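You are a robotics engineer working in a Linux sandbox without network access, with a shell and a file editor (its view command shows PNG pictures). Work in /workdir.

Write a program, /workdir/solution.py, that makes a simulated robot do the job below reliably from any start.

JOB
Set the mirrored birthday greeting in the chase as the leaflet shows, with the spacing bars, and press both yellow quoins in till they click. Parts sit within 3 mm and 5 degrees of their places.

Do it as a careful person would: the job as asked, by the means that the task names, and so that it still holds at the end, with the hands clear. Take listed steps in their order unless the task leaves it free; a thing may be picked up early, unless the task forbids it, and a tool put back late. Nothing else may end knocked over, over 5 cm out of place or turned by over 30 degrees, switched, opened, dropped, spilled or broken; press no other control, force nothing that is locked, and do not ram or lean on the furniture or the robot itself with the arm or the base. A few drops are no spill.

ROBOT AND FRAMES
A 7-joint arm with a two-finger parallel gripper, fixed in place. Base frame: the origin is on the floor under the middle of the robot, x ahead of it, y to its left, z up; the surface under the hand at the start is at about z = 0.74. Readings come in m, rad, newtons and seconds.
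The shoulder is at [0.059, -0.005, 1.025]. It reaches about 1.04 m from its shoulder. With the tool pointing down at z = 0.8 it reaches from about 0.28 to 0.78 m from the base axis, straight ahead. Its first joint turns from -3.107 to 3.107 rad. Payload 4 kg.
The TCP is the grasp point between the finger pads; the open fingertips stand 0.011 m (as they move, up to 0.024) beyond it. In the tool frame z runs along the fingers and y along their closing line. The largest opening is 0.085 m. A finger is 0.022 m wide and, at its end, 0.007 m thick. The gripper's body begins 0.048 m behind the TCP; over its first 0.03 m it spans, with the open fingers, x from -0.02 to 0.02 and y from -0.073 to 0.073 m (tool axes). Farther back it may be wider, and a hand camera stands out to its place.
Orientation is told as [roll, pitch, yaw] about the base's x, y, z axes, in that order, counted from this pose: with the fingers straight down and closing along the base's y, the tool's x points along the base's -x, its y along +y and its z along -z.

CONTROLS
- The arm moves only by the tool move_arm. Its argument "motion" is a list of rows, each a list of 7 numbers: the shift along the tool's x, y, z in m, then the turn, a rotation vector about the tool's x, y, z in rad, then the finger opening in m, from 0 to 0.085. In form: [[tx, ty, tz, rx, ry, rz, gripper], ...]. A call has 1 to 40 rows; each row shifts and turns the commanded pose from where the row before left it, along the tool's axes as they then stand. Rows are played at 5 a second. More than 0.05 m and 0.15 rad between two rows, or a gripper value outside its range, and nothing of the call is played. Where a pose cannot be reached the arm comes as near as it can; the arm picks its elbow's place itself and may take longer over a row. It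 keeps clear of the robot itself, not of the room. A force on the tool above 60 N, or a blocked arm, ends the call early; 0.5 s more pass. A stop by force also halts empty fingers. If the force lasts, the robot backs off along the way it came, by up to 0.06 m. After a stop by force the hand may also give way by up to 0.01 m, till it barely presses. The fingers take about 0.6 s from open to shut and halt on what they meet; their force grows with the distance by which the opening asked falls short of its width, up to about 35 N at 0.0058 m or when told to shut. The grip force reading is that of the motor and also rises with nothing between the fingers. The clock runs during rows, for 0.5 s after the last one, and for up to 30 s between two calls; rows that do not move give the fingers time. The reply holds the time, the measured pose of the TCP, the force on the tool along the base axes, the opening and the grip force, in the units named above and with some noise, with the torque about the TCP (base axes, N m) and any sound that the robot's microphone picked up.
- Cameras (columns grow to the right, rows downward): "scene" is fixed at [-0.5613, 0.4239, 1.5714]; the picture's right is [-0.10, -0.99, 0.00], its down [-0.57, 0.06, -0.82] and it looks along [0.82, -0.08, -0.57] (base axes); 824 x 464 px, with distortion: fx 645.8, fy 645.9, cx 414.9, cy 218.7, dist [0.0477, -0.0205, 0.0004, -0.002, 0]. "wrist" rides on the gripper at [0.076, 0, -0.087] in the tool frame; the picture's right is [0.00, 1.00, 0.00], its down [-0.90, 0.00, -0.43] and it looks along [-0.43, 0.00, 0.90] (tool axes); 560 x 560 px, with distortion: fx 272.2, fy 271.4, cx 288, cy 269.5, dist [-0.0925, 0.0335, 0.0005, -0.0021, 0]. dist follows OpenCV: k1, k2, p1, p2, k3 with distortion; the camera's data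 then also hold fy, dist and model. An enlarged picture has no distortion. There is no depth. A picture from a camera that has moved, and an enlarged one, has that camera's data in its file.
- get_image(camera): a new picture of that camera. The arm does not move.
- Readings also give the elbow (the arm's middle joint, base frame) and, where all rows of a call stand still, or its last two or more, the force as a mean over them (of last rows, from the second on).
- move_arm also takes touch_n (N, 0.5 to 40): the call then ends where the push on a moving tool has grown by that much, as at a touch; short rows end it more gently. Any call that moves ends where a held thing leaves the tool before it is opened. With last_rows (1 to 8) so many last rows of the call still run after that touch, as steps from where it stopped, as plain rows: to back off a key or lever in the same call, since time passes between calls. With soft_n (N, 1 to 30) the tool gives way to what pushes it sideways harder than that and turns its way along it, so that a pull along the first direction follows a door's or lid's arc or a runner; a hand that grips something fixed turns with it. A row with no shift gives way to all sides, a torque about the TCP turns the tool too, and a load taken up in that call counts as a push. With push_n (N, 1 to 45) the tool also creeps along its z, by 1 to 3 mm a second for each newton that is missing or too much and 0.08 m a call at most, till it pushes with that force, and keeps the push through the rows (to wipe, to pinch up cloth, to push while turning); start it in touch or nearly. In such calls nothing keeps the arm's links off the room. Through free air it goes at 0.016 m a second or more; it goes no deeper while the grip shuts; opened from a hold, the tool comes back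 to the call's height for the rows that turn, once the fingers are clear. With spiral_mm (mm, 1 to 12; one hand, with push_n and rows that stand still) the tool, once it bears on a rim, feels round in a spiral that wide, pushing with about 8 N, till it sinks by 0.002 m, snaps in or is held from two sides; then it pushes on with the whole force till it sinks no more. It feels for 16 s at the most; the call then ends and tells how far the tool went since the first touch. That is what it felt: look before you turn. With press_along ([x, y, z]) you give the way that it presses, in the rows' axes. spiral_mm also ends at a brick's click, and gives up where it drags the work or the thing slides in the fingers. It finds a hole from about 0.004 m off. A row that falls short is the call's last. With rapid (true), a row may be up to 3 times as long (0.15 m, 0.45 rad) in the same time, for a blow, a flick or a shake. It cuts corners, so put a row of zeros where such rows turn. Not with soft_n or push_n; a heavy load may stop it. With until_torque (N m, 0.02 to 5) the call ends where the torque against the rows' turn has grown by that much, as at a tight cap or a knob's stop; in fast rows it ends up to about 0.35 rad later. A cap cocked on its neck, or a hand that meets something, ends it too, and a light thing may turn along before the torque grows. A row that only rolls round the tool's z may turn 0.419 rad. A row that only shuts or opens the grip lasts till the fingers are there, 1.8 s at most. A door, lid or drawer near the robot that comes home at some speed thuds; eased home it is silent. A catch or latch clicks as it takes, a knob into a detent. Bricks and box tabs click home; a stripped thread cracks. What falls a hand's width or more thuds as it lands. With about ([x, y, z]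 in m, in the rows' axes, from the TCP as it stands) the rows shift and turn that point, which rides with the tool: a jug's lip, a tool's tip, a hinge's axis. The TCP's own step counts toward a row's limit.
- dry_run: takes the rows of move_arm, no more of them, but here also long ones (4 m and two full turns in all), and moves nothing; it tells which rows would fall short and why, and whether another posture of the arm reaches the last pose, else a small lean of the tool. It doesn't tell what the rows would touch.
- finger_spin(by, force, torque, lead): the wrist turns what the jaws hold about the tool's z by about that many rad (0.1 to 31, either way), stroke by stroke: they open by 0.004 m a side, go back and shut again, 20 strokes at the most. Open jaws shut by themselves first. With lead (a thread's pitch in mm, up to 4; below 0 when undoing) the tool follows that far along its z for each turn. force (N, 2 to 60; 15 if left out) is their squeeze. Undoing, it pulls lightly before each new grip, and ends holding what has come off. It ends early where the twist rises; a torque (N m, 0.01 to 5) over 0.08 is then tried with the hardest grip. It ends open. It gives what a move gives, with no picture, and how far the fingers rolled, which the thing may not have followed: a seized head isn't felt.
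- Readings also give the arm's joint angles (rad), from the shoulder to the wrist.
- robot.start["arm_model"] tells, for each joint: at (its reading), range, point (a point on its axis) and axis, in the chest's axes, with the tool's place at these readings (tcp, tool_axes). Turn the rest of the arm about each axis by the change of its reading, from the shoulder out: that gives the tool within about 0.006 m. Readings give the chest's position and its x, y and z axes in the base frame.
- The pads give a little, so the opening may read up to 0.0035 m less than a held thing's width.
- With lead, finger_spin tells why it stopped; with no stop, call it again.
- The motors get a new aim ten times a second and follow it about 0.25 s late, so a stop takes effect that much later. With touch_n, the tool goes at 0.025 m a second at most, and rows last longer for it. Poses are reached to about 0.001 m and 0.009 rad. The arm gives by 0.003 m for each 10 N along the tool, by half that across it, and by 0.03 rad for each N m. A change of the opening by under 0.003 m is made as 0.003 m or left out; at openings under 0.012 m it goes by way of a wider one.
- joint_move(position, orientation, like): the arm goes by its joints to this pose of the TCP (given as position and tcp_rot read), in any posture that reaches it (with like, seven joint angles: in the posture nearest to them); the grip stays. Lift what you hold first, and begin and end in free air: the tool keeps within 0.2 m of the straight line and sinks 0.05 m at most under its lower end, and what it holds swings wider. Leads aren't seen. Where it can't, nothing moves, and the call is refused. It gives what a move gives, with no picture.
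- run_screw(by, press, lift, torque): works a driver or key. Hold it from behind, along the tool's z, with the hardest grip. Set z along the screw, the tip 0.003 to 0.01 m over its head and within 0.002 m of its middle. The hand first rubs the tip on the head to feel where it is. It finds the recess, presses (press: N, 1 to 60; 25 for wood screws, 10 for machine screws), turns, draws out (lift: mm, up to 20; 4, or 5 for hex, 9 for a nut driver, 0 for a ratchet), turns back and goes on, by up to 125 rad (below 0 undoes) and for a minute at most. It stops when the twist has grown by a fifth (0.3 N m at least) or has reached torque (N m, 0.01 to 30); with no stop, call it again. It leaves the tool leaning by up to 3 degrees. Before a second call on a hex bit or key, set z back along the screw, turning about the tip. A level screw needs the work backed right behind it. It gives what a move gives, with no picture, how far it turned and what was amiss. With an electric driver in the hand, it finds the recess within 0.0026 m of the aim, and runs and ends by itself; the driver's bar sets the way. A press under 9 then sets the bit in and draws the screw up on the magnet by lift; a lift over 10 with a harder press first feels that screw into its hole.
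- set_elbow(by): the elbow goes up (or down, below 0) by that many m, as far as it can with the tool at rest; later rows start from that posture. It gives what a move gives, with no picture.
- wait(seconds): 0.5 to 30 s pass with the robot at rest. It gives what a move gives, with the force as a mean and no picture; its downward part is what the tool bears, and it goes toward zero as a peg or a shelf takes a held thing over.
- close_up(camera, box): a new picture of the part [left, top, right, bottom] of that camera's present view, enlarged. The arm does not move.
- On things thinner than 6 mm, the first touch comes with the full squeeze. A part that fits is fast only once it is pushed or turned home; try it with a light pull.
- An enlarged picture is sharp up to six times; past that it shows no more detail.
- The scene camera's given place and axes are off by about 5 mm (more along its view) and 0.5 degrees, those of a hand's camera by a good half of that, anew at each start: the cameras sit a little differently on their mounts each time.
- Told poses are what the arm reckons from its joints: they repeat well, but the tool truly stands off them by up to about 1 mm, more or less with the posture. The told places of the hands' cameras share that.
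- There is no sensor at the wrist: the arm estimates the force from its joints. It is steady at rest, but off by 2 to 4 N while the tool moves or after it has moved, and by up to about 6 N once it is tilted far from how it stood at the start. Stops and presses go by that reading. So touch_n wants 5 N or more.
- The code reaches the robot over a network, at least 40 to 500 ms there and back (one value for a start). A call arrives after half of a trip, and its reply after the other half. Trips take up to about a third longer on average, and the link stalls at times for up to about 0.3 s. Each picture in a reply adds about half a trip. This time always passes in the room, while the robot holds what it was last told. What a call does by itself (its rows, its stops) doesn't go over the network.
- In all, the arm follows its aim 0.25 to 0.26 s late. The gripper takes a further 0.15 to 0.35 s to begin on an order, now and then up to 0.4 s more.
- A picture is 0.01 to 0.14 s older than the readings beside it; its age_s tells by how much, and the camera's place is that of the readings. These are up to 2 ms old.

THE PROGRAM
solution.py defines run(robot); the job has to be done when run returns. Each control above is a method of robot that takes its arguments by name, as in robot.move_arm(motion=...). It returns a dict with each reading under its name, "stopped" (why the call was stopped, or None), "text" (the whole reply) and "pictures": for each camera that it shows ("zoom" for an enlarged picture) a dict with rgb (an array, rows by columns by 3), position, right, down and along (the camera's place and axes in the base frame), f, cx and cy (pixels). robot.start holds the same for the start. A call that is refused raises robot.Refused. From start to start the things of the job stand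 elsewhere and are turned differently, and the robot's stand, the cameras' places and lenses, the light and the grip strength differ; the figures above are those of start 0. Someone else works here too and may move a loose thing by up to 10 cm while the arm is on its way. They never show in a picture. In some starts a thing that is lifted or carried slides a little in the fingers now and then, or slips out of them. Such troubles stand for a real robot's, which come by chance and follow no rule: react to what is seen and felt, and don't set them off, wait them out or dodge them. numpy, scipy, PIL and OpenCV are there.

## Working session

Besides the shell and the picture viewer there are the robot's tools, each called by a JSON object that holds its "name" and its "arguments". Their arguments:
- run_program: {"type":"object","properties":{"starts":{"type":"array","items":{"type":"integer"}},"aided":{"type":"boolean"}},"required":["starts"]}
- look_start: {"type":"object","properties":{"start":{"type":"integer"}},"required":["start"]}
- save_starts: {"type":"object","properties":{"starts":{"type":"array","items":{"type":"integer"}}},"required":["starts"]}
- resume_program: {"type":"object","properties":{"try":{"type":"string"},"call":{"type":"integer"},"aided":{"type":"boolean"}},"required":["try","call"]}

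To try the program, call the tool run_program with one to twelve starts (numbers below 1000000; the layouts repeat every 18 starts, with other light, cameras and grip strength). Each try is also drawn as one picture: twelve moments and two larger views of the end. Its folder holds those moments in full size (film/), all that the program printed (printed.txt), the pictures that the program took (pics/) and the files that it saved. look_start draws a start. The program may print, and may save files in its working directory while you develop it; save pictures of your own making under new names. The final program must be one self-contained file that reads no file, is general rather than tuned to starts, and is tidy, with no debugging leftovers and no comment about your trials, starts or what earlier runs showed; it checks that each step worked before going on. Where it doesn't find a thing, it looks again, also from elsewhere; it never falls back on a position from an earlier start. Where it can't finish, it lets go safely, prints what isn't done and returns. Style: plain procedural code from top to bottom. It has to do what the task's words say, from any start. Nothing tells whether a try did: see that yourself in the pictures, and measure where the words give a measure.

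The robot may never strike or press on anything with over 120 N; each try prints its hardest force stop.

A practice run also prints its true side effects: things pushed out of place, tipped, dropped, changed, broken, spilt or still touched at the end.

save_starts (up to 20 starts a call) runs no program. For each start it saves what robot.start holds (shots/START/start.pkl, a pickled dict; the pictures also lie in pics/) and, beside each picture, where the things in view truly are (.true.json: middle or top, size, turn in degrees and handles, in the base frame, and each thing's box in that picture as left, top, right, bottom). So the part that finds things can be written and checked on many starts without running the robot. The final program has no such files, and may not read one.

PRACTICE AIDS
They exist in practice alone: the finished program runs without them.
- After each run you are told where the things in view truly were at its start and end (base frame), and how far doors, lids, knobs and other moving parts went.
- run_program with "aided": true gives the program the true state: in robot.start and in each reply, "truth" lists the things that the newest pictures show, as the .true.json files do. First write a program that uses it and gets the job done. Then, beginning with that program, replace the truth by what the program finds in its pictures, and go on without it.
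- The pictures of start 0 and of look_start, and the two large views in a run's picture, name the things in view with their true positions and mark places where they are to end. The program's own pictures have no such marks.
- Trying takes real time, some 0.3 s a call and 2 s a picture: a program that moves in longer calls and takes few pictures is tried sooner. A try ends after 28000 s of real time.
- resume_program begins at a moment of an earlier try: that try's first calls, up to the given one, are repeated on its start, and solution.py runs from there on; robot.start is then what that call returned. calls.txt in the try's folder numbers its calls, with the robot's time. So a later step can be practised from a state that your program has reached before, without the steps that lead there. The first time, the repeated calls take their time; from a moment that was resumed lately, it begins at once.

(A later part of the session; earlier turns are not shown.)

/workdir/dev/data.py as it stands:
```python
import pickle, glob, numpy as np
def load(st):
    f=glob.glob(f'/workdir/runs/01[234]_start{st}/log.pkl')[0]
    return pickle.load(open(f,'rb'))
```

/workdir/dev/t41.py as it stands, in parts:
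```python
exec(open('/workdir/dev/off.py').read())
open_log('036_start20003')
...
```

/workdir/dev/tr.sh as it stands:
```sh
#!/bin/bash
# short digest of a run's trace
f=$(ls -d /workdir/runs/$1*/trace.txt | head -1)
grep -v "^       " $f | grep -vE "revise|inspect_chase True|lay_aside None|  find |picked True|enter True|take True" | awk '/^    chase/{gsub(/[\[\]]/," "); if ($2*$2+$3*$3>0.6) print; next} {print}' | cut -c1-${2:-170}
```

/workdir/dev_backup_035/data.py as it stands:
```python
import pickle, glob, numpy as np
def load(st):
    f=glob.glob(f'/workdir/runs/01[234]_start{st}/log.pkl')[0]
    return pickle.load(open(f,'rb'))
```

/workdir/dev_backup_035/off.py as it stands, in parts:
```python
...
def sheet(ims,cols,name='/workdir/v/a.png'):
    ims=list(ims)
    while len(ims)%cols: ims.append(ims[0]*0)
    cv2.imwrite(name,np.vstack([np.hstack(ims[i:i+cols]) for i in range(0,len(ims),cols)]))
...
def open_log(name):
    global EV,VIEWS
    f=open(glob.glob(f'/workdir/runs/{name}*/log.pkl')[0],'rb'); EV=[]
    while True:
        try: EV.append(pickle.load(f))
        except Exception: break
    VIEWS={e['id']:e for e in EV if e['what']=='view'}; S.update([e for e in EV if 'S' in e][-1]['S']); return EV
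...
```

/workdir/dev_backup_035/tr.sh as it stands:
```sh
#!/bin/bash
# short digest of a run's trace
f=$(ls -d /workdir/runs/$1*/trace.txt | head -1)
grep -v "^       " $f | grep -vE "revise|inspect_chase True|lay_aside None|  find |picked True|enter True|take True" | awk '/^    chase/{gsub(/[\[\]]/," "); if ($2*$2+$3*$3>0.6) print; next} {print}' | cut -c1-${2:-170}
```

{"name": "run_program", "arguments": {"starts": [30000,30001,30002,30003,30004,30005,30006,30007], "aided": true}}

```text
start 30000: the program ran to its end; ended at 3083 s after 1512 calls; force stops 0; side effects: none; picture: runs/037_start30000/film.png
truly, at the start (base frame, m): steel chase middle [0.48, 0.312, 0.75], turned 61.0 degrees; star block middle [0.599, -0.076, 0.752], turned -36.0 degrees; letter h block middle [0.14, 0.416, 0.756], turned 118.0 degrees; letter a block middle [0.189, 0.45, 0.761], turned 66.0 degrees; letter p block middle [0.351, 0.563, 0.761], turned 31.0 degrees; letter p block middle [0.72, 0.018, 0.761], turned 113.0 degrees; letter y block middle [0.095, 0.507, 0.757], turned 94.0 degrees; star block middle [0.315, 0.411, 0.761], turned -50.0 degrees; letter b block middle [0.349, 0.472, 0.761], turned -125.0 degrees; letter i block middle [0.318, 0.516, 0.761], turned 133.0 degrees; letter r block middle [0.552, -0.021, 0.752], turned -134.0 degrees; letter t block middle [0.258, 0.593, 0.761], turned -68.0 degrees; letter h block middle [0.405, 0.535, 0.757], turned 144.0 degrees; letter d block middle [0.642, 0.242, 0.757], turned -165.0 degrees; letter a block middle [0.27, 0.376, 0.761], turned -77.0 degrees; letter y block middle [0.288, 0.462, 0.761], turned -50.0 degrees
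truly, at the end (base frame, m): steel chase middle [0.48, 0.312, 0.75], turned 61.0 degrees; star block middle [0.414, 0.274, 0.758], turned 62.0 degrees; letter h block middle [0.473, 0.381, 0.758], turned 61.0 degrees; letter a block middle [0.461, 0.359, 0.758], turned 61.0 degrees; letter p block middle [0.439, 0.319, 0.758], turned 61.0 degrees; letter p block middle [0.449, 0.338, 0.758], turned 61.0 degrees; letter y block middle [0.456, 0.248, 0.758], turned 61.0 degrees; star block middle [0.486, 0.405, 0.758], turned 61.0 degrees; letter b block middle [0.531, 0.385, 0.758], turned 61.0 degrees; letter i block middle [0.522, 0.37, 0.758], turned 61.0 degrees; letter r block middle [0.514, 0.355, 0.758], turned 61.0 degrees; letter t block middle [0.503, 0.336, 0.758], turned 61.0 degrees; letter h block middle [0.493, 0.316, 0.758], turned 61.0 degrees; letter d block middle [0.481, 0.295, 0.758], turned 61.0 degrees; letter a block middle [0.469, 0.272, 0.758], turned 61.0 degrees; letter y block middle [0.428, 0.299, 0.758], turned 61.0 degrees
The star block slipped out of the fingers.
The letter P slipped out of the fingers.
The star block slipped out of the fingers.
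The letter R slipped out of the fingers.
The letter R slipped out of the fingers.
The letter H slipped out of the fingers.
The letter H slipped out of the fingers.
The letter A slipped out of the fingers.
The letter B slipped out of the fingers.
The letter H slipped out of the fingers.
The letter A slipped out of the fingers.
The red bar caught on its way in.
The red bar caught on its way in.
The red bar caught on its way in.
The red bar caught on its way in.
The red bar slipped out of the fingers.
The red bar slipped out of the fingers.
The red bar caught on its way in.
The red bar caught on its way in.
The red bar caught on its way in.
The red bar caught on its way in.
The red bar caught on its way in.
The red bar slipped out of the fingers.
The red bar caught on its way in.
The red bar caught on its way in.
The red bar caught on its way in.
The red bar caught on its way in.
The red bar caught on its way in.
The red bar caught on its way in.
The red bar caught on its way in.
The red bar caught on its way in.
The red bar caught on its way in.
The red bar caught on its way in.
The red bar caught on its way in.
The red bar caught on its way in.
The red bar caught on its way in.
The red bar caught on its way in.
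The red bar caught on its way in.
The red bar caught on its way in.
The red bar caught on its way in.
The red bar caught on its way in.
Not done: brown bar, red bar, silver bar, quoin, quoin.
steps 68 calls 1512 views 451 cpu 213

start 30001: the program ran to its end; ended at 5813 s after 2611 calls; force stops 6, the hardest at 81 N; side effects: none; picture: runs/037_start30001/film.png
truly, at the start (base frame, m): steel chase middle [0.462, 0.421, 0.75], turned -53.0 degrees; star block middle [0.602, -0.02, 0.752], turned 179.0 degrees; letter h block middle [0.219, 0.62, 0.761], turned -54.0 degrees; letter a block middle [0.088, 0.572, 0.758], turned 72.0 degrees; letter p block middle [0.363, 0.595, 0.761], turned -4.0 degrees; letter p block middle [0.601, 0.079, 0.761], turned -147.0 degrees; letter y block middle [0.199, 0.523, 0.761], turned -52.0 degrees; star block middle [0.297, 0.529, 0.761], turned -45.0 degrees; letter b block middle [0.157, 0.723, 0.751], turned -56.0 degrees; letter i block middle [0.18, 0.665, 0.761], turned -44.0 degrees; letter r block middle [0.533, 0.068, 0.752], turned -15.0 degrees; letter t block middle [0.157, 0.593, 0.761], turned 157.0 degrees; letter h block middle [0.121, 0.632, 0.761], turned 155.0 degrees; letter d block middle [0.516, 0.214, 0.761], turned 120.0 degrees; letter a block middle [0.28, 0.591, 0.761], turned 156.0 degrees; letter y block middle [0.298, 0.695, 0.761], turned 85.0 degrees
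truly, at the end (base frame, m): steel chase middle [0.462, 0.421, 0.75], turned -53.0 degrees; star block middle [0.544, 0.378, 0.758], turned -53.0 degrees; letter h block middle [0.528, 0.4, 0.758], turned -53.0 degrees; letter a block middle [0.43, 0.449, 0.758], turned -53.0 degrees; letter p block middle [0.485, 0.456, 0.758], turned -53.0 degrees; letter p block middle [0.498, 0.439, 0.758], turned -53.0 degrees; letter y block middle [0.471, 0.475, 0.758], turned -53.0 degrees; star block middle [0.454, 0.497, 0.758], turned -53.0 degrees; letter b block middle [0.508, 0.346, 0.758], turned -53.0 degrees; letter i block middle [0.498, 0.36, 0.758], turned -53.0 degrees; letter r block middle [0.487, 0.374, 0.758], turned -53.0 degrees; letter t block middle [0.474, 0.391, 0.758], turned -53.0 degrees; letter h block middle [0.461, 0.408, 0.758], turned -53.0 degrees; letter d block middle [0.446, 0.428, 0.758], turned -53.0 degrees; letter a block middle [0.512, 0.42, 0.758], turned -53.0 degrees; letter y block middle [0.414, 0.47, 0.758], turned -53.0 degrees
The grip on the star block missed.
The letter H slipped out of the fingers.
The star block slipped out of the fingers.
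The brown bar slipped out of the fingers.
The brown bar slipped out of the fingers.
The letter H slipped out of the fingers.
The quoin slipped out of the fingers.
The quoin slipped out of the fingers.
The quoin slipped out of the fingers.
Not done: letter I, quoin, quoin.
steps 64 calls 2611 views 960 cpu 277

start 30002: the program ran to its end; ended at 2105 s after 886 calls; force stops 0; side effects: none; picture: runs/037_start30002/film.png
truly, at the start (base frame, m): steel chase middle [0.441, 0.418, 0.75], turned -124.0 degrees; star block middle [0.55, 0.15, 0.761], turned -44.0 degrees; letter h block middle [0.249, 0.647, 0.761], turned 132.0 degrees; letter a block middle [0.196, 0.621, 0.761], turned 37.0 degrees; letter p block middle [0.294, 0.694, 0.761], turned -55.0 degrees; letter p block middle [0.546, 0.081, 0.757], turned 171.0 degrees; letter y block middle [0.356, 0.576, 0.761], turned -142.0 degrees; star block middle [0.275, 0.501, 0.761], turned -2.0 degrees; letter b block middle [0.073, 0.584, 0.761], turned 65.0 degrees; letter i block middle [0.207, 0.667, 0.761], turned -112.0 degrees; letter r block middle [0.704, 0.118, 0.761], turned 11.0 degrees; letter t block middle [0.168, 0.572, 0.761], turned 169.0 degrees; letter h block middle [0.227, 0.705, 0.761], turned -43.0 degrees; letter d block middle [0.508, 0.192, 0.761], turned -51.0 degrees; letter a block middle [0.206, 0.486, 0.761], turned -1.0 degrees; letter y block middle [0.262, 0.567, 0.761], turned -48.0 degrees
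truly, at the end (base frame, m): steel chase middle [0.441, 0.418, 0.75], turned -124.0 degrees; star block middle [0.426, 0.327, 0.758], turned -124.0 degrees; letter h block middle [0.429, 0.415, 0.758], turned -124.0 degrees; letter a block middle [0.457, 0.457, 0.758], turned -124.0 degrees; letter p block middle [0.482, 0.407, 0.758], turned -124.0 degrees; letter p block middle [0.47, 0.39, 0.758], turned -124.0 degrees; letter y block middle [0.472, 0.479, 0.758], turned -124.0 degrees; star block middle [0.511, 0.45, 0.758], turned -124.0 degrees; letter b block middle [0.385, 0.351, 0.758], turned -124.0 degrees; letter i block middle [0.394, 0.365, 0.758], turned 56.0 degrees; letter r block middle [0.404, 0.379, 0.758], turned -124.0 degrees; letter t block middle [0.416, 0.397, 0.758], turned -124.0 degrees; letter h block middle [0.442, 0.349, 0.758], turned -124.0 degrees; letter d block middle [0.442, 0.435, 0.758], turned -124.0 degrees; letter a block middle [0.456, 0.37, 0.758], turned -124.0 degrees; letter y block middle [0.495, 0.427, 0.758], turned -124.0 degrees
The letter P slipped out of the fingers.
The letter P slipped out of the fingers.
The star block slipped out of the fingers.
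The brown bar slipped out of the fingers.
The brown bar slipped out of the fingers.
The letter D slipped out of the fingers.
The quoin slipped out of the fingers.
The quoin slipped out of the fingers.
The quoin slipped out of the fingers.
The forme is set and both quoins have clicked.
steps 51 calls 886 views 245 cpu 103

start 30003: the program ran to its end; ended at 2255 s after 1002 calls; force stops 0; side effects: none; picture: runs/037_start30003/film.png
truly, at the start (base frame, m): steel chase middle [0.52, -0.032, 0.75], turned 131.0 degrees; star block middle [0.38, -0.272, 0.761], turned -5.0 degrees; letter h block middle [0.492, 0.284, 0.761], turned -96.0 degrees; letter a block middle [0.353, 0.305, 0.752], turned 179.0 degrees; letter p block middle [0.59, 0.297, 0.761], turned -167.0 degrees; letter p block middle [0.416, -0.473, 0.752], turned 173.0 degrees; letter y block middle [0.53, 0.377, 0.761], turned -100.0 degrees; star block middle [0.533, 0.139, 0.761], turned -76.0 degrees; letter b block middle [0.605, 0.24, 0.761], turned -2.0 degrees; letter i block middle [0.493, 0.236, 0.761], turned 67.0 degrees; letter r block middle [0.45, -0.352, 0.761], turned 11.0 degrees; letter t block middle [0.552, 0.231, 0.761], turned -68.0 degrees; letter h block middle [0.61, 0.393, 0.757], turned -162.0 degrees; letter d block middle [0.433, -0.229, 0.761], turned -3.0 degrees; letter a block middle [0.382, 0.176, 0.761], turned 85.0 degrees; letter y block middle [0.433, 0.392, 0.756], turned 93.0 degrees
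truly, at the end (base frame, m): steel chase middle [0.52, -0.032, 0.75], turned 131.0 degrees; star block middle [0.435, 0.005, 0.758], turned 131.0 degrees; letter h block middle [0.453, -0.016, 0.758], turned 131.0 degrees; letter a block middle [0.47, -0.035, 0.758], turned 131.0 degrees; letter p block middle [0.485, -0.053, 0.758], turned 131.0 degrees; letter p block middle [0.499, -0.068, 0.758], turned 131.0 degrees; letter y block middle [0.515, -0.086, 0.758], turned 131.0 degrees; star block middle [0.533, -0.107, 0.758], turned 131.0 degrees; letter b block middle [0.468, 0.039, 0.758], turned 131.0 degrees; letter i block middle [0.48, 0.027, 0.758], turned -49.0 degrees; letter r block middle [0.491, 0.014, 0.758], turned 131.0 degrees; letter t block middle [0.505, -0.003, 0.758], turned 131.0 degrees; letter h block middle [0.52, -0.019, 0.758], turned 131.0 degrees; letter d block middle [0.536, -0.037, 0.758], turned 131.0 degrees; letter a block middle [0.553, -0.057, 0.758], turned 131.0 degrees; letter y block middle [0.571, -0.077, 0.758], turned 131.0 degrees
The letter P slipped out of the fingers.
The brown bar slipped out of the fingers.
The brown bar slipped out of the fingers.
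The letter A slipped out of the fingers.
The letter A slipped out of the fingers.
The red bar slipped out of the fingers.
The red bar slipped out of the fingers.
The red bar slipped out of the fingers.
The quoin caught on its way in.
The forme is set and both quoins have clicked.
steps 56 calls 1002 views 290 cpu 116

start 30004: the program ran to its end; ended at 2091 s after 1030 calls; force stops 0; side effects: none; picture: runs/037_start30004/film.png
truly, at the start (base frame, m): steel chase middle [0.495, 0.323, 0.75], turned 58.0 degrees; star block middle [0.679, -0.128, 0.752], turned 2.0 degrees; letter h block middle [0.255, 0.598, 0.761], turned 127.0 degrees; letter a block middle [0.148, 0.491, 0.761], turned -43.0 degrees; letter p block middle [0.334, 0.514, 0.761], turned -37.0 degrees; letter p block middle [0.579, 0.008, 0.761], turned 124.0 degrees; letter y block middle [0.088, 0.476, 0.757], turned 135.0 degrees; star block middle [0.33, 0.419, 0.761], turned -41.0 degrees; letter b block middle [0.376, 0.482, 0.761], turned 12.0 degrees; letter i block middle [0.296, 0.552, 0.761], turned -146.0 degrees; letter r block middle [0.517, -0.013, 0.752], turned -78.0 degrees; letter t block middle [0.17, 0.354, 0.752], turned 174.0 degrees; letter h block middle [0.395, 0.566, 0.752], turned -154.0 degrees; letter d block middle [0.466, 0.063, 0.752], turned 139.0 degrees; letter a block middle [0.267, 0.34, 0.761], turned -74.0 degrees; letter y block middle [0.272, 0.455, 0.761], turned -15.0 degrees
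truly, at the end (base frame, m): steel chase middle [0.495, 0.323, 0.75], turned 58.0 degrees; star block middle [0.427, 0.288, 0.758], turned 58.0 degrees; letter h block middle [0.491, 0.392, 0.758], turned 58.0 degrees; letter a block middle [0.477, 0.37, 0.758], turned 58.0 degrees; letter p block middle [0.465, 0.35, 0.758], turned 58.0 degrees; letter p block middle [0.454, 0.332, 0.758], turned 58.0 degrees; letter y block middle [0.441, 0.312, 0.758], turned 58.0 degrees; star block middle [0.505, 0.415, 0.758], turned 58.0 degrees; letter b block middle [0.548, 0.393, 0.758], turned 58.0 degrees; letter i block middle [0.539, 0.379, 0.758], turned -122.0 degrees; letter r block middle [0.53, 0.364, 0.758], turned 58.0 degrees; letter t block middle [0.518, 0.346, 0.758], turned 58.0 degrees; letter h block middle [0.507, 0.327, 0.758], turned 58.0 degrees; letter d block middle [0.494, 0.306, 0.758], turned 58.0 degrees; letter a block middle [0.48, 0.284, 0.758], turned 58.0 degrees; letter y block middle [0.466, 0.261, 0.758], turned 58.0 degrees
The letter H slipped out of the fingers.
The letter H slipped out of the fingers.
The letter B slipped out of the fingers.
The letter B slipped out of the fingers.
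The red bar slipped out of the fingers.
The red bar slipped out of the fingers.
The grip on the red bar missed.
The quoin slipped out of the fingers.
The quoin slipped out of the fingers.
The quoin slipped out of the fingers.
The quoin caught on its way in.
The forme is set and both quoins have clicked.
steps 61 calls 1030 views 288 cpu 128

start 30005: the program ran to its end; ended at 2294 s after 1074 calls; force stops 0; side effects: none; picture: runs/037_start30005/film.png
truly, at the start (base frame, m): steel chase middle [0.5, 0.346, 0.75], turned -45.0 degrees; star block middle [0.596, -0.019, 0.752], turned -6.0 degrees; letter h block middle [0.281, 0.522, 0.761], turned -13.0 degrees; letter a block middle [0.199, 0.417, 0.752], turned -107.0 degrees; letter p block middle [0.38, 0.639, 0.75], turned 59.0 degrees; letter p block middle [0.696, 0.054, 0.761], turned 18.0 degrees; letter y block middle [0.156, 0.513, 0.761], turned -83.0 degrees; star block middle [0.337, 0.412, 0.761], turned 82.0 degrees; letter b block middle [0.436, 0.591, 0.751], turned -79.0 degrees; letter i block middle [0.203, 0.542, 0.761], turned 91.0 degrees; letter r block middle [0.624, 0.098, 0.761], turned -46.0 degrees; letter t block middle [0.247, 0.482, 0.761], turned -150.0 degrees; letter h block middle [0.301, 0.687, 0.761], turned -139.0 degrees; letter d block middle [0.606, 0.211, 0.758], turned -10.0 degrees; letter a block middle [0.477, 0.528, 0.758], turned -25.0 degrees; letter y block middle [0.313, 0.341, 0.758], turned 2.0 degrees
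truly, at the end (base frame, m): steel chase middle [0.5, 0.346, 0.75], turned -45.0 degrees; star block middle [0.587, 0.315, 0.758], turned -45.0 degrees; letter h block middle [0.568, 0.334, 0.758], turned -45.0 degrees; letter a block middle [0.55, 0.352, 0.758], turned -45.0 degrees; letter p block middle [0.519, 0.384, 0.758], turned -45.0 degrees; letter p block middle [0.533, 0.369, 0.758], turned -45.0 degrees; letter y block middle [0.502, 0.401, 0.758], turned -45.0 degrees; star block middle [0.482, 0.42, 0.758], turned -45.0 degrees; letter b block middle [0.556, 0.278, 0.758], turned -45.0 degrees; letter i block middle [0.544, 0.29, 0.758], turned 135.0 degrees; letter r block middle [0.532, 0.303, 0.758], turned -45.0 degrees; letter t block middle [0.517, 0.318, 0.758], turned -45.0 degrees; letter h block middle [0.501, 0.333, 0.758], turned -45.0 degrees; letter d block middle [0.484, 0.351, 0.758], turned -45.0 degrees; letter a block middle [0.466, 0.369, 0.758], turned -45.0 degrees; letter y block middle [0.447, 0.388, 0.758], turned -45.0 degrees
The star block slipped out of the fingers.
The grip on the letter A missed.
The letter B slipped out of the fingers.
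The letter B slipped out of the fingers.
The letter I slipped out of the fingers.
The quoin slipped out of the fingers.
The quoin slipped out of the fingers.
The quoin slipped out of the fingers.
The forme is set and both quoins have clicked.
steps 58 calls 1074 views 303 cpu 109

start 30006: the program ran to its end; ended at 1801 s after 769 calls; force stops 0; side effects: none; picture: runs/037_start30006/film.png
truly, at the start (base frame, m): steel chase middle [0.548, 0.291, 0.75], turned -151.0 degrees; star block middle [0.733, -0.144, 0.752], turned 148.0 degrees; letter h block middle [0.305, 0.55, 0.761], turned -32.0 degrees; letter a block middle [0.257, 0.374, 0.757], turned 6.0 degrees; letter p block middle [0.217, 0.527, 0.761], turned 13.0 degrees; letter p block middle [0.616, 0.016, 0.757], turned -176.0 degrees; letter y block middle [0.346, 0.439, 0.761], turned 148.0 degrees; star block middle [0.435, 0.407, 0.761], turned -79.0 degrees; letter b block middle [0.414, 0.486, 0.761], turned -25.0 degrees; letter i block middle [0.185, 0.426, 0.746], turned 41.0 degrees; letter r block middle [0.775, -0.07, 0.758], turned 3.0 degrees; letter t block middle [0.292, 0.46, 0.761], turned -66.0 degrees; letter h block middle [0.366, 0.62, 0.761], turned 60.0 degrees; letter d block middle [0.825, 0.005, 0.761], turned 51.0 degrees; letter a block middle [0.4, 0.54, 0.761], turned 140.0 degrees; letter y block middle [0.499, 0.509, 0.757], turned 175.0 degrees
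truly, at the end (base frame, m): steel chase middle [0.548, 0.291, 0.75], turned -151.0 degrees; star block middle [0.624, 0.29, 0.758], turned -150.0 degrees; letter h block middle [0.518, 0.229, 0.758], turned -151.0 degrees; letter a block middle [0.257, 0.374, 0.757], turned 7.0 degrees; letter p block middle [0.561, 0.254, 0.758], turned -150.0 degrees; letter p block middle [0.579, 0.264, 0.758], turned -150.0 degrees; letter y block middle [0.413, 0.407, 0.761], turned 154.0 degrees; star block middle [0.494, 0.216, 0.758], turned -151.0 degrees; letter b block middle [0.414, 0.487, 0.761], turned -25.0 degrees; letter i block middle [0.251, 0.485, 0.761], turned -33.0 degrees; letter r block middle [0.775, -0.07, 0.758], turned 3.0 degrees; letter t block middle [0.329, 0.506, 0.761], turned -65.0 degrees; letter h block middle [0.366, 0.62, 0.761], turned 60.0 degrees; letter d block middle [0.825, 0.005, 0.761], turned 51.0 degrees; letter a block middle [0.54, 0.242, 0.758], turned -150.0 degrees; letter y block middle [0.599, 0.276, 0.758], turned -150.0 degrees
The letter I slipped out of the fingers.
The letter Y slipped out of the fingers.
The brown bar slipped out of the fingers.
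Not done: brown bar, letter B, letter I, letter R, letter T, letter H, letter D, letter A, letter Y, red bar, silver bar, quoin, quoin.
steps 33 calls 769 views 252 cpu 124

start 30007: the program ran to its end; ended at 3597 s after 1535 calls; force stops 0; side effects: none; picture: runs/037_start30007/film.png
truly, at the start (base frame, m): steel chase middle [0.482, -0.178, 0.75], turned 165.0 degrees; star block middle [0.272, -0.6, 0.752], turned -49.0 degrees; letter h block middle [0.292, 0.126, 0.756], turned -119.0 degrees; letter a block middle [0.435, 0.133, 0.761], turned -151.0 degrees; letter p block middle [0.459, 0.242, 0.758], turned -39.0 degrees; letter p block middle [0.283, -0.482, 0.752], turned 37.0 degrees; letter y block middle [0.529, 0.123, 0.761], turned 9.0 degrees; star block middle [0.488, 0.004, 0.761], turned -42.0 degrees; letter b block middle [0.528, 0.052, 0.761], turned 84.0 degrees; letter i block middle [0.344, 0.102, 0.761], turned -13.0 degrees; letter r block middle [0.382, -0.554, 0.761], turned -6.0 degrees; letter t block middle [0.351, 0.188, 0.761], turned 28.0 degrees; letter h block middle [0.547, 0.2, 0.761], turned -66.0 degrees; letter d block middle [0.349, -0.31, 0.752], turned -78.0 degrees; letter a block middle [0.35, 0.02, 0.761], turned -91.0 degrees; letter y block middle [0.407, 0.03, 0.761], turned 71.0 degrees
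truly, at the end (base frame, m): steel chase middle [0.482, -0.178, 0.75], turned 165.0 degrees; star block middle [0.535, -0.234, 0.758], turned 165.0 degrees; letter h block middle [0.476, -0.168, 0.758], turned 165.0 degrees; letter a block middle [0.524, -0.181, 0.758], turned 165.0 degrees; letter p block middle [0.486, -0.22, 0.758], turned 165.0 degrees; letter p block middle [0.465, -0.215, 0.758], turned 165.0 degrees; letter y block middle [0.55, -0.188, 0.758], turned 165.0 degrees; star block middle [0.391, -0.195, 0.758], turned 165.0 degrees; letter b block middle [0.4, -0.148, 0.758], turned 165.0 degrees; letter i block middle [0.417, -0.152, 0.758], turned -15.0 degrees; letter r block middle [0.434, -0.156, 0.758], turned 165.0 degrees; letter t block middle [0.454, -0.162, 0.758], turned 165.0 degrees; letter h block middle [0.418, -0.202, 0.758], turned 165.0 degrees; letter d block middle [0.499, -0.174, 0.758], turned 165.0 degrees; letter a block middle [0.442, -0.209, 0.758], turned 165.0 degrees; letter y block middle [0.508, -0.226, 0.758], turned 165.0 degrees
The letter D slipped out of the fingers.
The letter H slipped out of the fingers.
The letter D slipped out of the fingers.
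The letter H slipped out of the fingers.
The letter Y slipped out of the fingers.
The brown bar slipped out of the fingers.
The letter A slipped out of the fingers.
The red bar slipped out of the fingers.
The silver bar slipped out of the fingers.
The silver bar slipped out of the fingers.
The quoin slipped out of the fingers.
The quoin slipped out of the fingers.
Not done: letter I, quoin, quoin.
steps 61 calls 1535 views 518 cpu 206
```

```bash
cd /workdir/dev; ./tr.sh 037_start30001 150 | awk '/slot 18/{f=1} f' | grep -v "^    load" | head -70; grep -n -i "force\b\|above 60\|blocked" /workdir/runs/037_start30001/trace.txt | cut -c1-220 | head -20
```

```text
STEP 56 call 1056 slot 18 quoin None None cpu 119
  examine quo:0.90 at(680.1,131.7,18.1) y69.3 t0
  pick quo:0.90 at(680.1,131.7,18.1) y69.3 t0 lean 15 w 16 open 34 askew 0 tip [0. 0. 2.]
  DROP quoin 10 15
PRINT The quoin slipped out of the fingers.
  enter False
STEP 57 call 1069 slot 18 quoin None None cpu 123
  examine quo:0.81 in(89.7,-35.7,18.6) y-172.7 t1
  pick quo:0.81 in(89.7,-35.7,18.6) y-172.7 t1 lean 15 w 16 open 34 askew 0 tip [-4.   0.   5.5]
  DROP quoin 10 30
PRINT The quoin slipped out of the fingers.
  enter False
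STEP 58 call 1084 slot 18 quoin None None cpu 127
  examine quo:0.84 in(83.4,-38.5,21.0) y-138.5 t30
  pick quo:0.84 in(83.4,-38.5,21.0) y-138.5 t30 lean 22 w 16 open 28 askew 0 tip [-0.   0.   3.5]
  DROP quoin 5 26
PRINT The quoin slipped out of the fingers.
  enter False
STEP 59 call 1104 slot 9 I None None cpu 132
  examine None
  examine None
  examine None
  examine None
  examine None
  examine None
  examine None
  examine None
  examine None
  examine None
  examine None
  examine None
  examine None
  examine None
  examine None
  examine None
  examine None
  examine None
  examine None
  examine None
  examine None
  examine None
  examine None
  examine None
  examine None
  examine None
  examine None
  examine None
  examine None
  examine None
  examine None
  examine None
  examine None
  examine None
  examine None
  examine None
  examine None
  examine None
  examine None
  examine None
  examine None
  examine None
  examine None
  examine None
  examine None
  examine None
  examine None
  examine None
  examine None
  examine None
  examine None
32:       53 move 10 touch_n=6 t 126.3 p [-0.7 -0.  19.3] F [1.5, 0.1, 1.5] w 0.0299 j [-0.06  1.36] stopped in row 10: the force on the tool changed by as much as was ask 
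498:       393 move 17 touch_n=6 t 883.1 p [603.5 120.3 785.4] F [2.1, 0.7, 0.8] w 0.036 j [0.31 0.7 ] stopped in row 17: the force on the tool changed by as much as was ask 
722:       573 move 17 touch_n=6 t 1305.8 p [275.8 520.5 771.9] F [1.1, 0.3, 0.8] w 0.036 j [-0.07  2.46] stopped in row 17: the force on the tool changed by as much as was ask 
1341:       1042 move 6 touch_n=6 t 2302.6 p [  0.6 -49.2  33.9] F [1.4, 2.7, 0.5] w 0.0 j [-0.06  1.36] stopped in row 6: the force on the tool changed by as much as was aske 
1556:       1250 move 11 t 2728.4 p [ 525.9 -353.4  885.4] F [2.6, 3.0, 1.4] w 0.0852 j [0.04 1.35] stopped in row 6: the force on the tool passed its limit at 64 N (the  
1561:       1253 move 17 t 2738.3 p [ 491.6 -356.1  826. ] F [1.2, 1.4, 1.6] w 0.0852 j [-0.28  2.43] stopped in row 8: the arm was blocked; the commanded pose is now the m 
1685:       1398 move 11 t 3036.6 p [ 496.5 -380.2  885.1] F [2.2, 2.3, 1.9] w 0.0852 j [-0.01  1.37] stopped in row 6: the force on the tool passed its limit at 64 N (the  
1688:       1400 move 12 t 3043.0 p [ 607.9 -295.6  883.4] F [-3.0, 1.8, 4.7] w 0.0852 j [-0.47  2.69] stopped in row 7: the force on the tool passed its limit at 67 N (the  
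1690:       1401 move 18 t 3047.2 p [ 601.9 -364.7  885.9] F [-5.1, 5.2, 5.4] w 0.0864 j [-0.16  1.74] stopped in row 13: the force on the tool passed its limit at 64 N (the 
1704:       1415 move 10 t 3077.8 p [ 364.9 -469.   861.1] F [-4.9, 8.9, 5.8] w 0.0848 j [ 0.3  -1.17] stopped in row 10: the arm was blocked (hand on something outside); th 
1714:       1426 move 10 t 3100.1 p [ 271.9 -560.3  863.8] F [-3.5, 10.4, 3.3] w 0.084 j [ 0.37 -1.17] stopped in row 9: the arm was blocked (hand on something outside); the 
1743:       1457 move 10 t 3161.7 p [ 263.  -574.1  861.6] F [-1.1, 7.4, 5.1] w 0.0848 j [ 0.27 -1.41] stopped in row 9: the arm was blocked (hand on something outside); the 
1760:       1476 move 10 t 3196.7 p [ 488.6 -342.7  862.2] F [-2.7, 6.8, 3.6] w 0.0848 j [ 0.18 -1.44] stopped in row 9: the arm was blocked (hand on something outside); the 
1771:       1487 move 10 t 3219.3 p [ 394.5 -438.6  867.8] F [-5.5, 7.7, 7.7] w 0.0843 j [ 0.23 -1.32] stopped in row 8: the arm was blocked (hand on something outside); the 
1781:       1498 move 10 t 3241.1 p [ 319.7 -523.8  861.1] F [-5.2, 6.1, 5.5] w 0.0852 j [ 0.1  -0.61] stopped in row 10: the arm was blocked (hand on something outside); th 
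1787:       1503 move 14 t 3256.2 p [ 319.8 -522.3  866.4] F [-4.8, 11.5, 4.4] w 0.0848 j [ 0.17 -0.62] stopped in row 12: the arm was blocked (hand on something outside); th 
1856:       1577 move 10 t 3411.8 p [ 196.7 -645.5  860.8] F [-1.5, 9.9, 5.3] w 0.0852 j [ 0.28 -1.14] stopped in row 10: the arm was blocked (hand on something outside); th 
1887:       1611 move 10 t 3475.5 p [ 516.2 -345.5  877.9] F [-0.9, 2.4, 0.5] w 0.0852 j [-0.39  1.22] stopped in row 8: the arm was blocked (hand on something outside); the 
1889:       1612 move 19 t 3479.9 p [ 655.8 -240.6  854.3] F [1.6, 1.8, 0.6] w 0.0852 j [-0.71  2.48] stopped in row 18: the force on the tool passed its limit at 81 N (the 
1890:       1613 move 13 t 3483.8 p [ 501.3 -397.6  855.2] F [-1.1, 2.5, 1.0] w 0.0852 j [-0.72  2.74] stopped in row 13: the arm was blocked (hand on something outside); th 
```

View /workdir/runs/037_start30001/film.png

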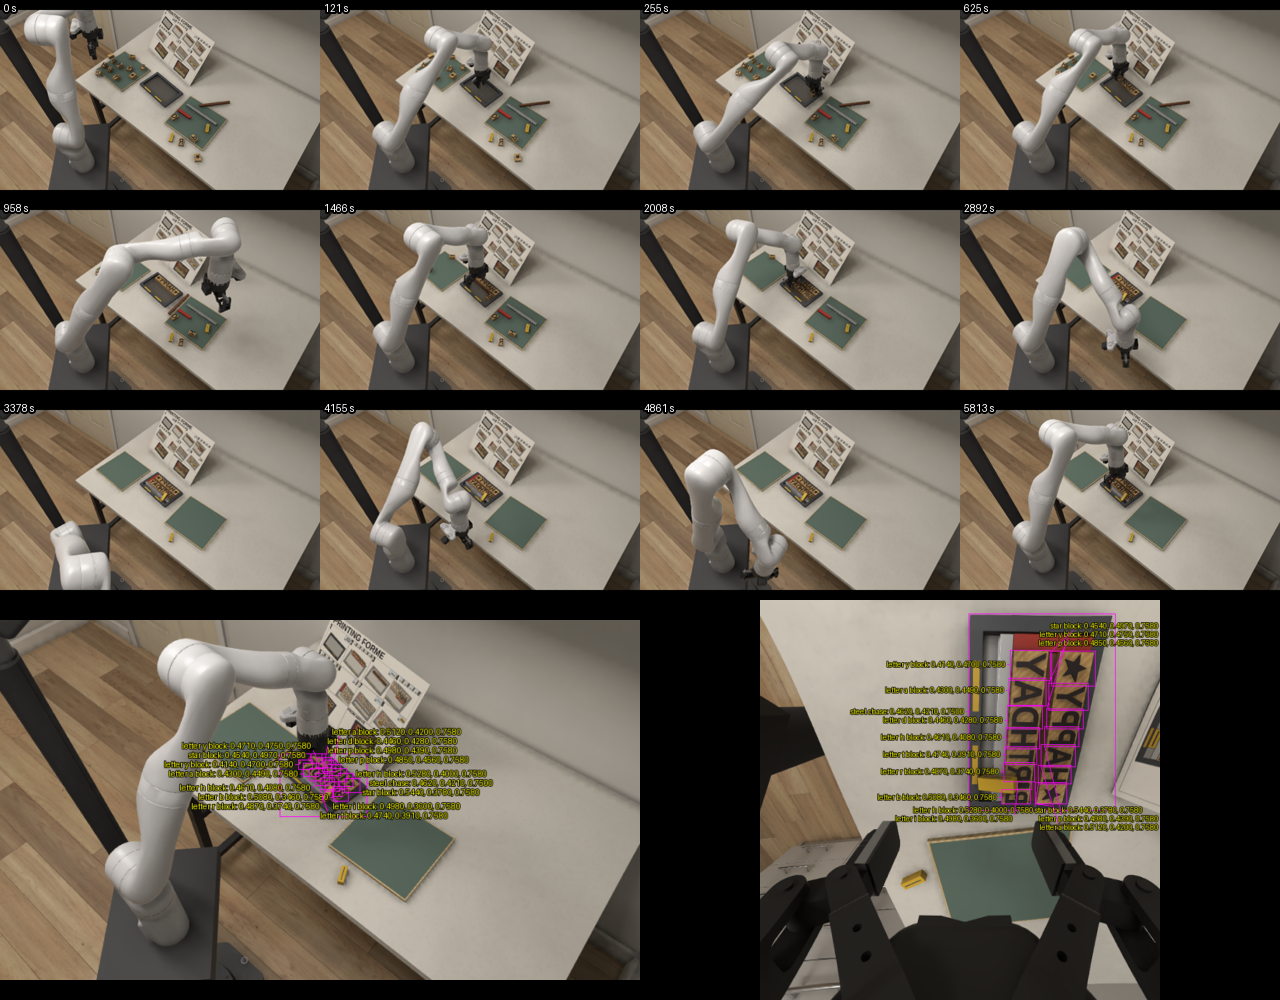

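```bash
cd /workdir/dev; awk '/STEP 58 /{f=1} /STEP 59 /{exit} f' /workdir/runs/037_start30001/trace.txt | grep revise | cut -c1-420; echo; ./tr.sh 037_start30007 150 | awk '/slot 18/{f=1} f' | grep -v "^    load" | uniq -c | head -24; awk '/slot 18/{f=1} /slot 9 /{if(f)exit} f' /workdir/runs/037_start30007/trace.txt | grep revise | tail -2 | cut -c1-100;  echo; ./tr.sh 037_start30006 150 | awk '/slot 7/{f=1} f' | grep -v "^    load" | uniq -c | head -30; awk '/slot 7/{f=1} f' /workdir/runs/037_start30006/trace.txt | grep revise | head -6 | cut -c1-200
```

```text
    revise [314, 315] 0.15 0.6s 23 > 23 T:0.96 in(31.7,-8.7,6.5) y-0.1 t0 | I:0.92 in(70.7,-8.8,6.5) y180.0 t0 | R:0.89 in(53.1,-8.7,6.5) y-0.1 t0 | B:0.88 in(87.7,-8.7,6.5) y0.0 t0 | quo:0.84 in(83.4,-38.5,21.0) y-138.5 t30
    revise [316, 317] 0.27 1.0s 23 > 21 red:1.15 in(-89.0,15.2,3.0) y-180.0 t0 | *:1.08 in(-65.6,39.9,6.5) y-0.0 t0 | Y:1.05 in(-37.6,39.9,6.5) y-0.5 t0 | Y:1.03 in(-67.6,-8.2,6.5) y0.1 t0 | P:1.03 in(-14.1,39.9,6.5) y0.0 t0 | P:1.00 in(7.0,40.0,6.5) y-0.0 t0 | A:0.97 in(-41.1,-8.2,6.5) y-0.3 t0 | H:0.95 in(9.5,-8.2,6.5) y-0.1 t0 | *:0.94 in(83.7,40.0,6.5) y0.1 t0 | D:0.91 in(-15.3,-8.2,6.5) y-0.1 t0 | A:0.91 in(31.1
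    revise [316, 317, 318, 319] 0.27 1.8s 23 > 21 red:1.14 in(-89.0,15.2,3.0) y-180.0 t0 | *:1.04 in(-65.6,39.8,6.5) y0.0 t0 | P:1.03 in(-14.1,39.8,6.5) y-0.2 t0 | Y:1.02 in(-37.6,39.8,6.5) y-0.4 t0 | P:1.01 in(7.0,39.9,6.5) y0.1 t0 | *:1.00 in(83.7,39.8,6.5) y0.0 t0 | Y:0.99 in(-67.6,-8.3,6.5) y0.1 t0 | H:0.97 in(56.6,39.8,6.5) y-0.2 t0 | A:0.96 in(31.1,39.8,6.5) y-0.3 t0 | H:0.96 in(9.5,-8.3,6.5) y-0.2 t0 | T:0.95 

      1 STEP 54 call 1012 slot 18 quoin None None cpu 144
      1   examine quo:0.74 at(303.0,-542.2,16.3) y154.4 t19
      1   pick quo:0.74 at(303.0,-542.2,16.3) y154.4 t19 lean 19 w 16 open 34 askew 0 tip [ 0.   0.  -1.5]
      1   DROP quoin 13 19
      1 PRINT The quoin slipped out of the fingers.
      1   enter False
      1 STEP 55 call 1032 slot 1 H None None cpu 150
      1   examine quo:0.77 in(51.5,15.4,23.3) y0.1 t57
      1   pick quo:0.77 in(51.5,15.4,23.3) y0.1 t57 lean 13 w 48 open 66 askew 0 tip [ 0.  5. -0.]
      1   DROP quoin 14 16
      1 PRINT The quoin slipped out of the fingers.
      1 STEP 56 call 1061 slot 9 I None None cpu 156
      3   examine None
      1 STEP 57 call 1212 slot 9 I None None cpu 171
      4   examine None
      1 STEP 58 call 1368 slot 8 B B:0.33 in(85.1,-8.1,7.2) y-0.8 t9 [-4.33  0.13 -1.1 ] cpu 186
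      1   push_for None
      1   drag_for None
      4   examine None
      1 STEP 59 call 1519 slot 8 B None None cpu 202
      1   examine B:0.73 in(86.4,-7.8,7.5) y-0.4 t5
      1 STEP 60 call 1534 slot 9 I None None cpu 206
      1 PRINT Not done: letter I, quoin, quoin.
      1 PRINT steps 61 calls 1535 views 518 cpu 206
    revise [300, 301] 0.27 1.2s 19 > 19 red:1.14 in(-89.8,15.5,3.0) y180.0 t0 | Y:1.07 in(-68.1,-8.1
    revise [300, 301, 302, 303] 0.27 1.8s 19 > 19 red:1.12 in(-90.0,15.5,3.0) y-180.0 t0 | H:1.01 in

      1 STEP 17 call 419 slot 7 brown bar None None cpu 48
      1   examine bro:0.64 at(808.1,154.9,15.4) y136.0 t1
      1   pick bro:0.64 at(808.1,154.9,15.4) y136.0 t1 lean 15 w 12 open 30 askew 0 tip [20.  0.  2.]
      1   DROP brown bar 10 21
      1 PRINT The brown bar slipped out of the fingers.
      1   enter False
      1 STEP 18 call 434 slot 7 brown bar None None cpu 50
      1   examine bro:0.60 at(646.2,233.0,5.6) y50.3 t179
      1   pick bro:0.60 at(646.2,233.0,5.6) y50.3 t179 lean 1 w 12 open 24 askew 0 tip [-4.  0.  1.]
      1   enter False
      1 STEP 19 call 451 slot 7 brown bar None None cpu 52
      1   examine bro:0.53 at(334.9,445.4,14.2) y-0.0 t2
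      1   pick bro:0.53 at(334.9,445.4,14.2) y-0.0 t2 lean 2 w 12 open 30 askew 0 tip [0.  0.  0.5]
      1   enter False
      1 STEP 20 call 475 slot 7 brown bar None None cpu 58
      1   examine bro:0.56 at(334.4,445.1,14.2) y0.1 t2
      1   pick bro:0.56 at(334.4,445.1,14.2) y0.1 t2 lean 2 w 12 open 30 askew 0 tip [0.  0.  0.5]
      1   enter False
      1 STEP 21 call 500 slot 7 brown bar None None cpu 63
      1   examine bro:0.52 at(334.2,445.4,14.2) y-0.1 t2
      1   pick bro:0.52 at(334.2,445.4,14.2) y-0.1 t2 lean 2 w 12 open 30 askew 0 tip [0.  0.  0.5]
      1   enter False
      1 STEP 22 call 525 slot 7 brown bar None None cpu 69
      1   examine bro:0.52 at(333.8,444.1,14.0) y179.9 t2
      1   pick bro:0.52 at(333.8,444.1,14.0) y179.9 t2 lean 2 w 12 open 30 askew 0 tip [0.  0.  0.5]
      1   enter False
      1 STEP 23 call 549 slot 7 brown bar None None cpu 74
      1   examine bro:0.52 at(333.6,443.6,14.2) y-0.1 t1
      1   pick bro:0.52 at(333.6,443.6,14.2) y-0.1 t1 lean 1 w 12 open 30 askew 0 tip [0.  0.  0.5]
      1   enter False
    revise [128, 129] 0.28 0.1s 19 > 19 sil:0.93 at(771.3,117.9,15.3) y134.0 t0 | bro:0.64 at(808.1,154.9,15.4) y136.0 t1
    revise [130, 131] 0.27 1.0s 19 > 19 *:1.02 in(-65.4,39.2,6.5) y0.3 t0 | *:1.01 in(83.7,39.6,6.5) y-0.1 t0 | Y:1.01 in(-37.5,38.7,6.5) y-0.2 t0 | P:0.99 in(-14.0,39.1,6.5) y0.2 t0 | A:0.99 in(31.0,
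    revise [132, 133] 0.28 0.5s 19 > 19 red:0.78 at(679.2,127.6,15.5) y44.9 t3 | bro:0.60 at(646.2,233.0,5.6) y50.3 t179
    revise [135, 136] 0.27 0.6s 19 > 19 *:1.03 in(-65.5,39.1,6.5) y0.1 t0 | P:0.98 in(-14.1,39.1,6.5) y-0.2 t0 | Y:0.98 in(-37.5,38.8,6.5) y-0.3 t0 | P:0.97 in(7.0,39.1,6.5) y-0.2 t0 | *:0.96 in(83.8,
    revise [137, 138] 0.28 1.0s 19 > 20 Y:0.80 at(412.0,409.3,19.5) y154.4 t1 | bro:0.45 at(334.8,446.0,15.1) y179.9 t1
    revise [137, 138, 139, 140] 0.28 1.4s 20 > 20 Y:0.79 at(411.9,408.9,19.4) y154.1 t1 | bro:0.54 at(334.8,445.2,14.1) y180.0 t1
```

```bash
cd /workdir/dev; cat > t44.py <<'E'
# show raw views: RUN:id,id ...
exec(open('/workdir/dev/off.py').read())
ims=[]
for a in sys.argv[1:]:
    run,ids=a.split(':'); open_log(run)
    for i in map(int,ids.split(',')):
        im=cv2.resize(cv2.imdecode(VIEWS[i]['picture']['rgb'],1)[...,::-1],(400,400),interpolation=cv2.INTER_AREA).copy(); cv2.putText(im,f'{run[-5:]}:{i}',(5,20),0,.6,(0,255,255),2); ims.append(im)
sheet(ims,4)
E
python3 t44.py 037_start30001:316,317,318,319 037_start30007:300,301,302,303 037_start30006:132,133,137,138; awk '/STEP 19 /{f=1} /STEP 20 /{exit} f' /workdir/runs/037_start30006/trace.txt | cut -c1-140 | grep -v revise | sed -n 5,24p
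```

```text
       458 move 17 t 1057.3 p [145.2 401.1 940.4] F [-1.2, -0.3, -0.3] w 0.0851 j [-0.44  0.02]  
       460 move 17 t 1063.4 p [292.8 226.2 940.6] F [-0.8, 0.6, -0.2] w 0.0851 j [-0.04 -0.78]  
       462 move 18 t 1068.2 p [283.4 647.1 955.3] F [-1.2, -0.2, -0.9] w 0.0851 j [-0.04 -1.25]  
  examine bro:0.53 at(334.9,445.4,14.2) y-0.0 t2
  find bro:0.53 at(334.9,445.4,14.2) y-0.0 t2
  pick bro:0.53 at(334.9,445.4,14.2) y-0.0 t2 lean 2 w 12 open 30 askew 0 tip [0.  0.  0.5]
       464 move 11 t 1074.0 p [334.7 444.2 799.4] F [-0.4, 0.0, 0.0] w 0.0308 j [-0.06 -1.04]  
       465 move 7 touch_n=7 t 1076.2 p [334.5 444.6 778.3] F [-0.4, -0.1, 0.4] w 0.0304 j [-0.06 -1.04]  
       466 move 3 t 1078.0 p [334.5 444.7 778.5] F [-0.4, -0.1, 0.6] w 0.014 j [-0.06 -1.04]  
       467 move 6 t 1079.9 p [334.5 443.1 820.9] F [0.6, -0.9, -0.9] w 0.014 j [-0.06 -1.03]  
  picked True
  take True
  enter False
    load 143 True shift [ 0.29 -1.02 -0.11] turn [-0.01 -0.93 -0.02]
       469 move 25 touch_n=6 t 1086.4 p [334.5 443.  778.4] F [-1.3, -0.3, 0.3] w 0.014 j [-0.06 -1.03] stopped in row 24: the force on the 
       470 move 3 t 1088.2 p [334.6 443.1 778.4] F [-1.2, -0.2, -0.1] w 0.0259 j [-0.06 -1.03]  
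       471 move 5 t 1090.0 p [334.7 441.5 814.3] F [-0.6, 0.3, -0.4] w 0.0259 j [-0.06 -1.03]  
  lay_aside None
       472 move 16 t 1094.6 p [544.7 204.1 911.6] F [-0.3, 0.7, -0.1] w 0.0851 j [-0.2   0.01]  
       474 move 10 t 1097.8 p [470.5 335.4 911.9] F [-0.1, 0.1, -1.0] w 0.0851 j [-0.21 -0.28]  
```

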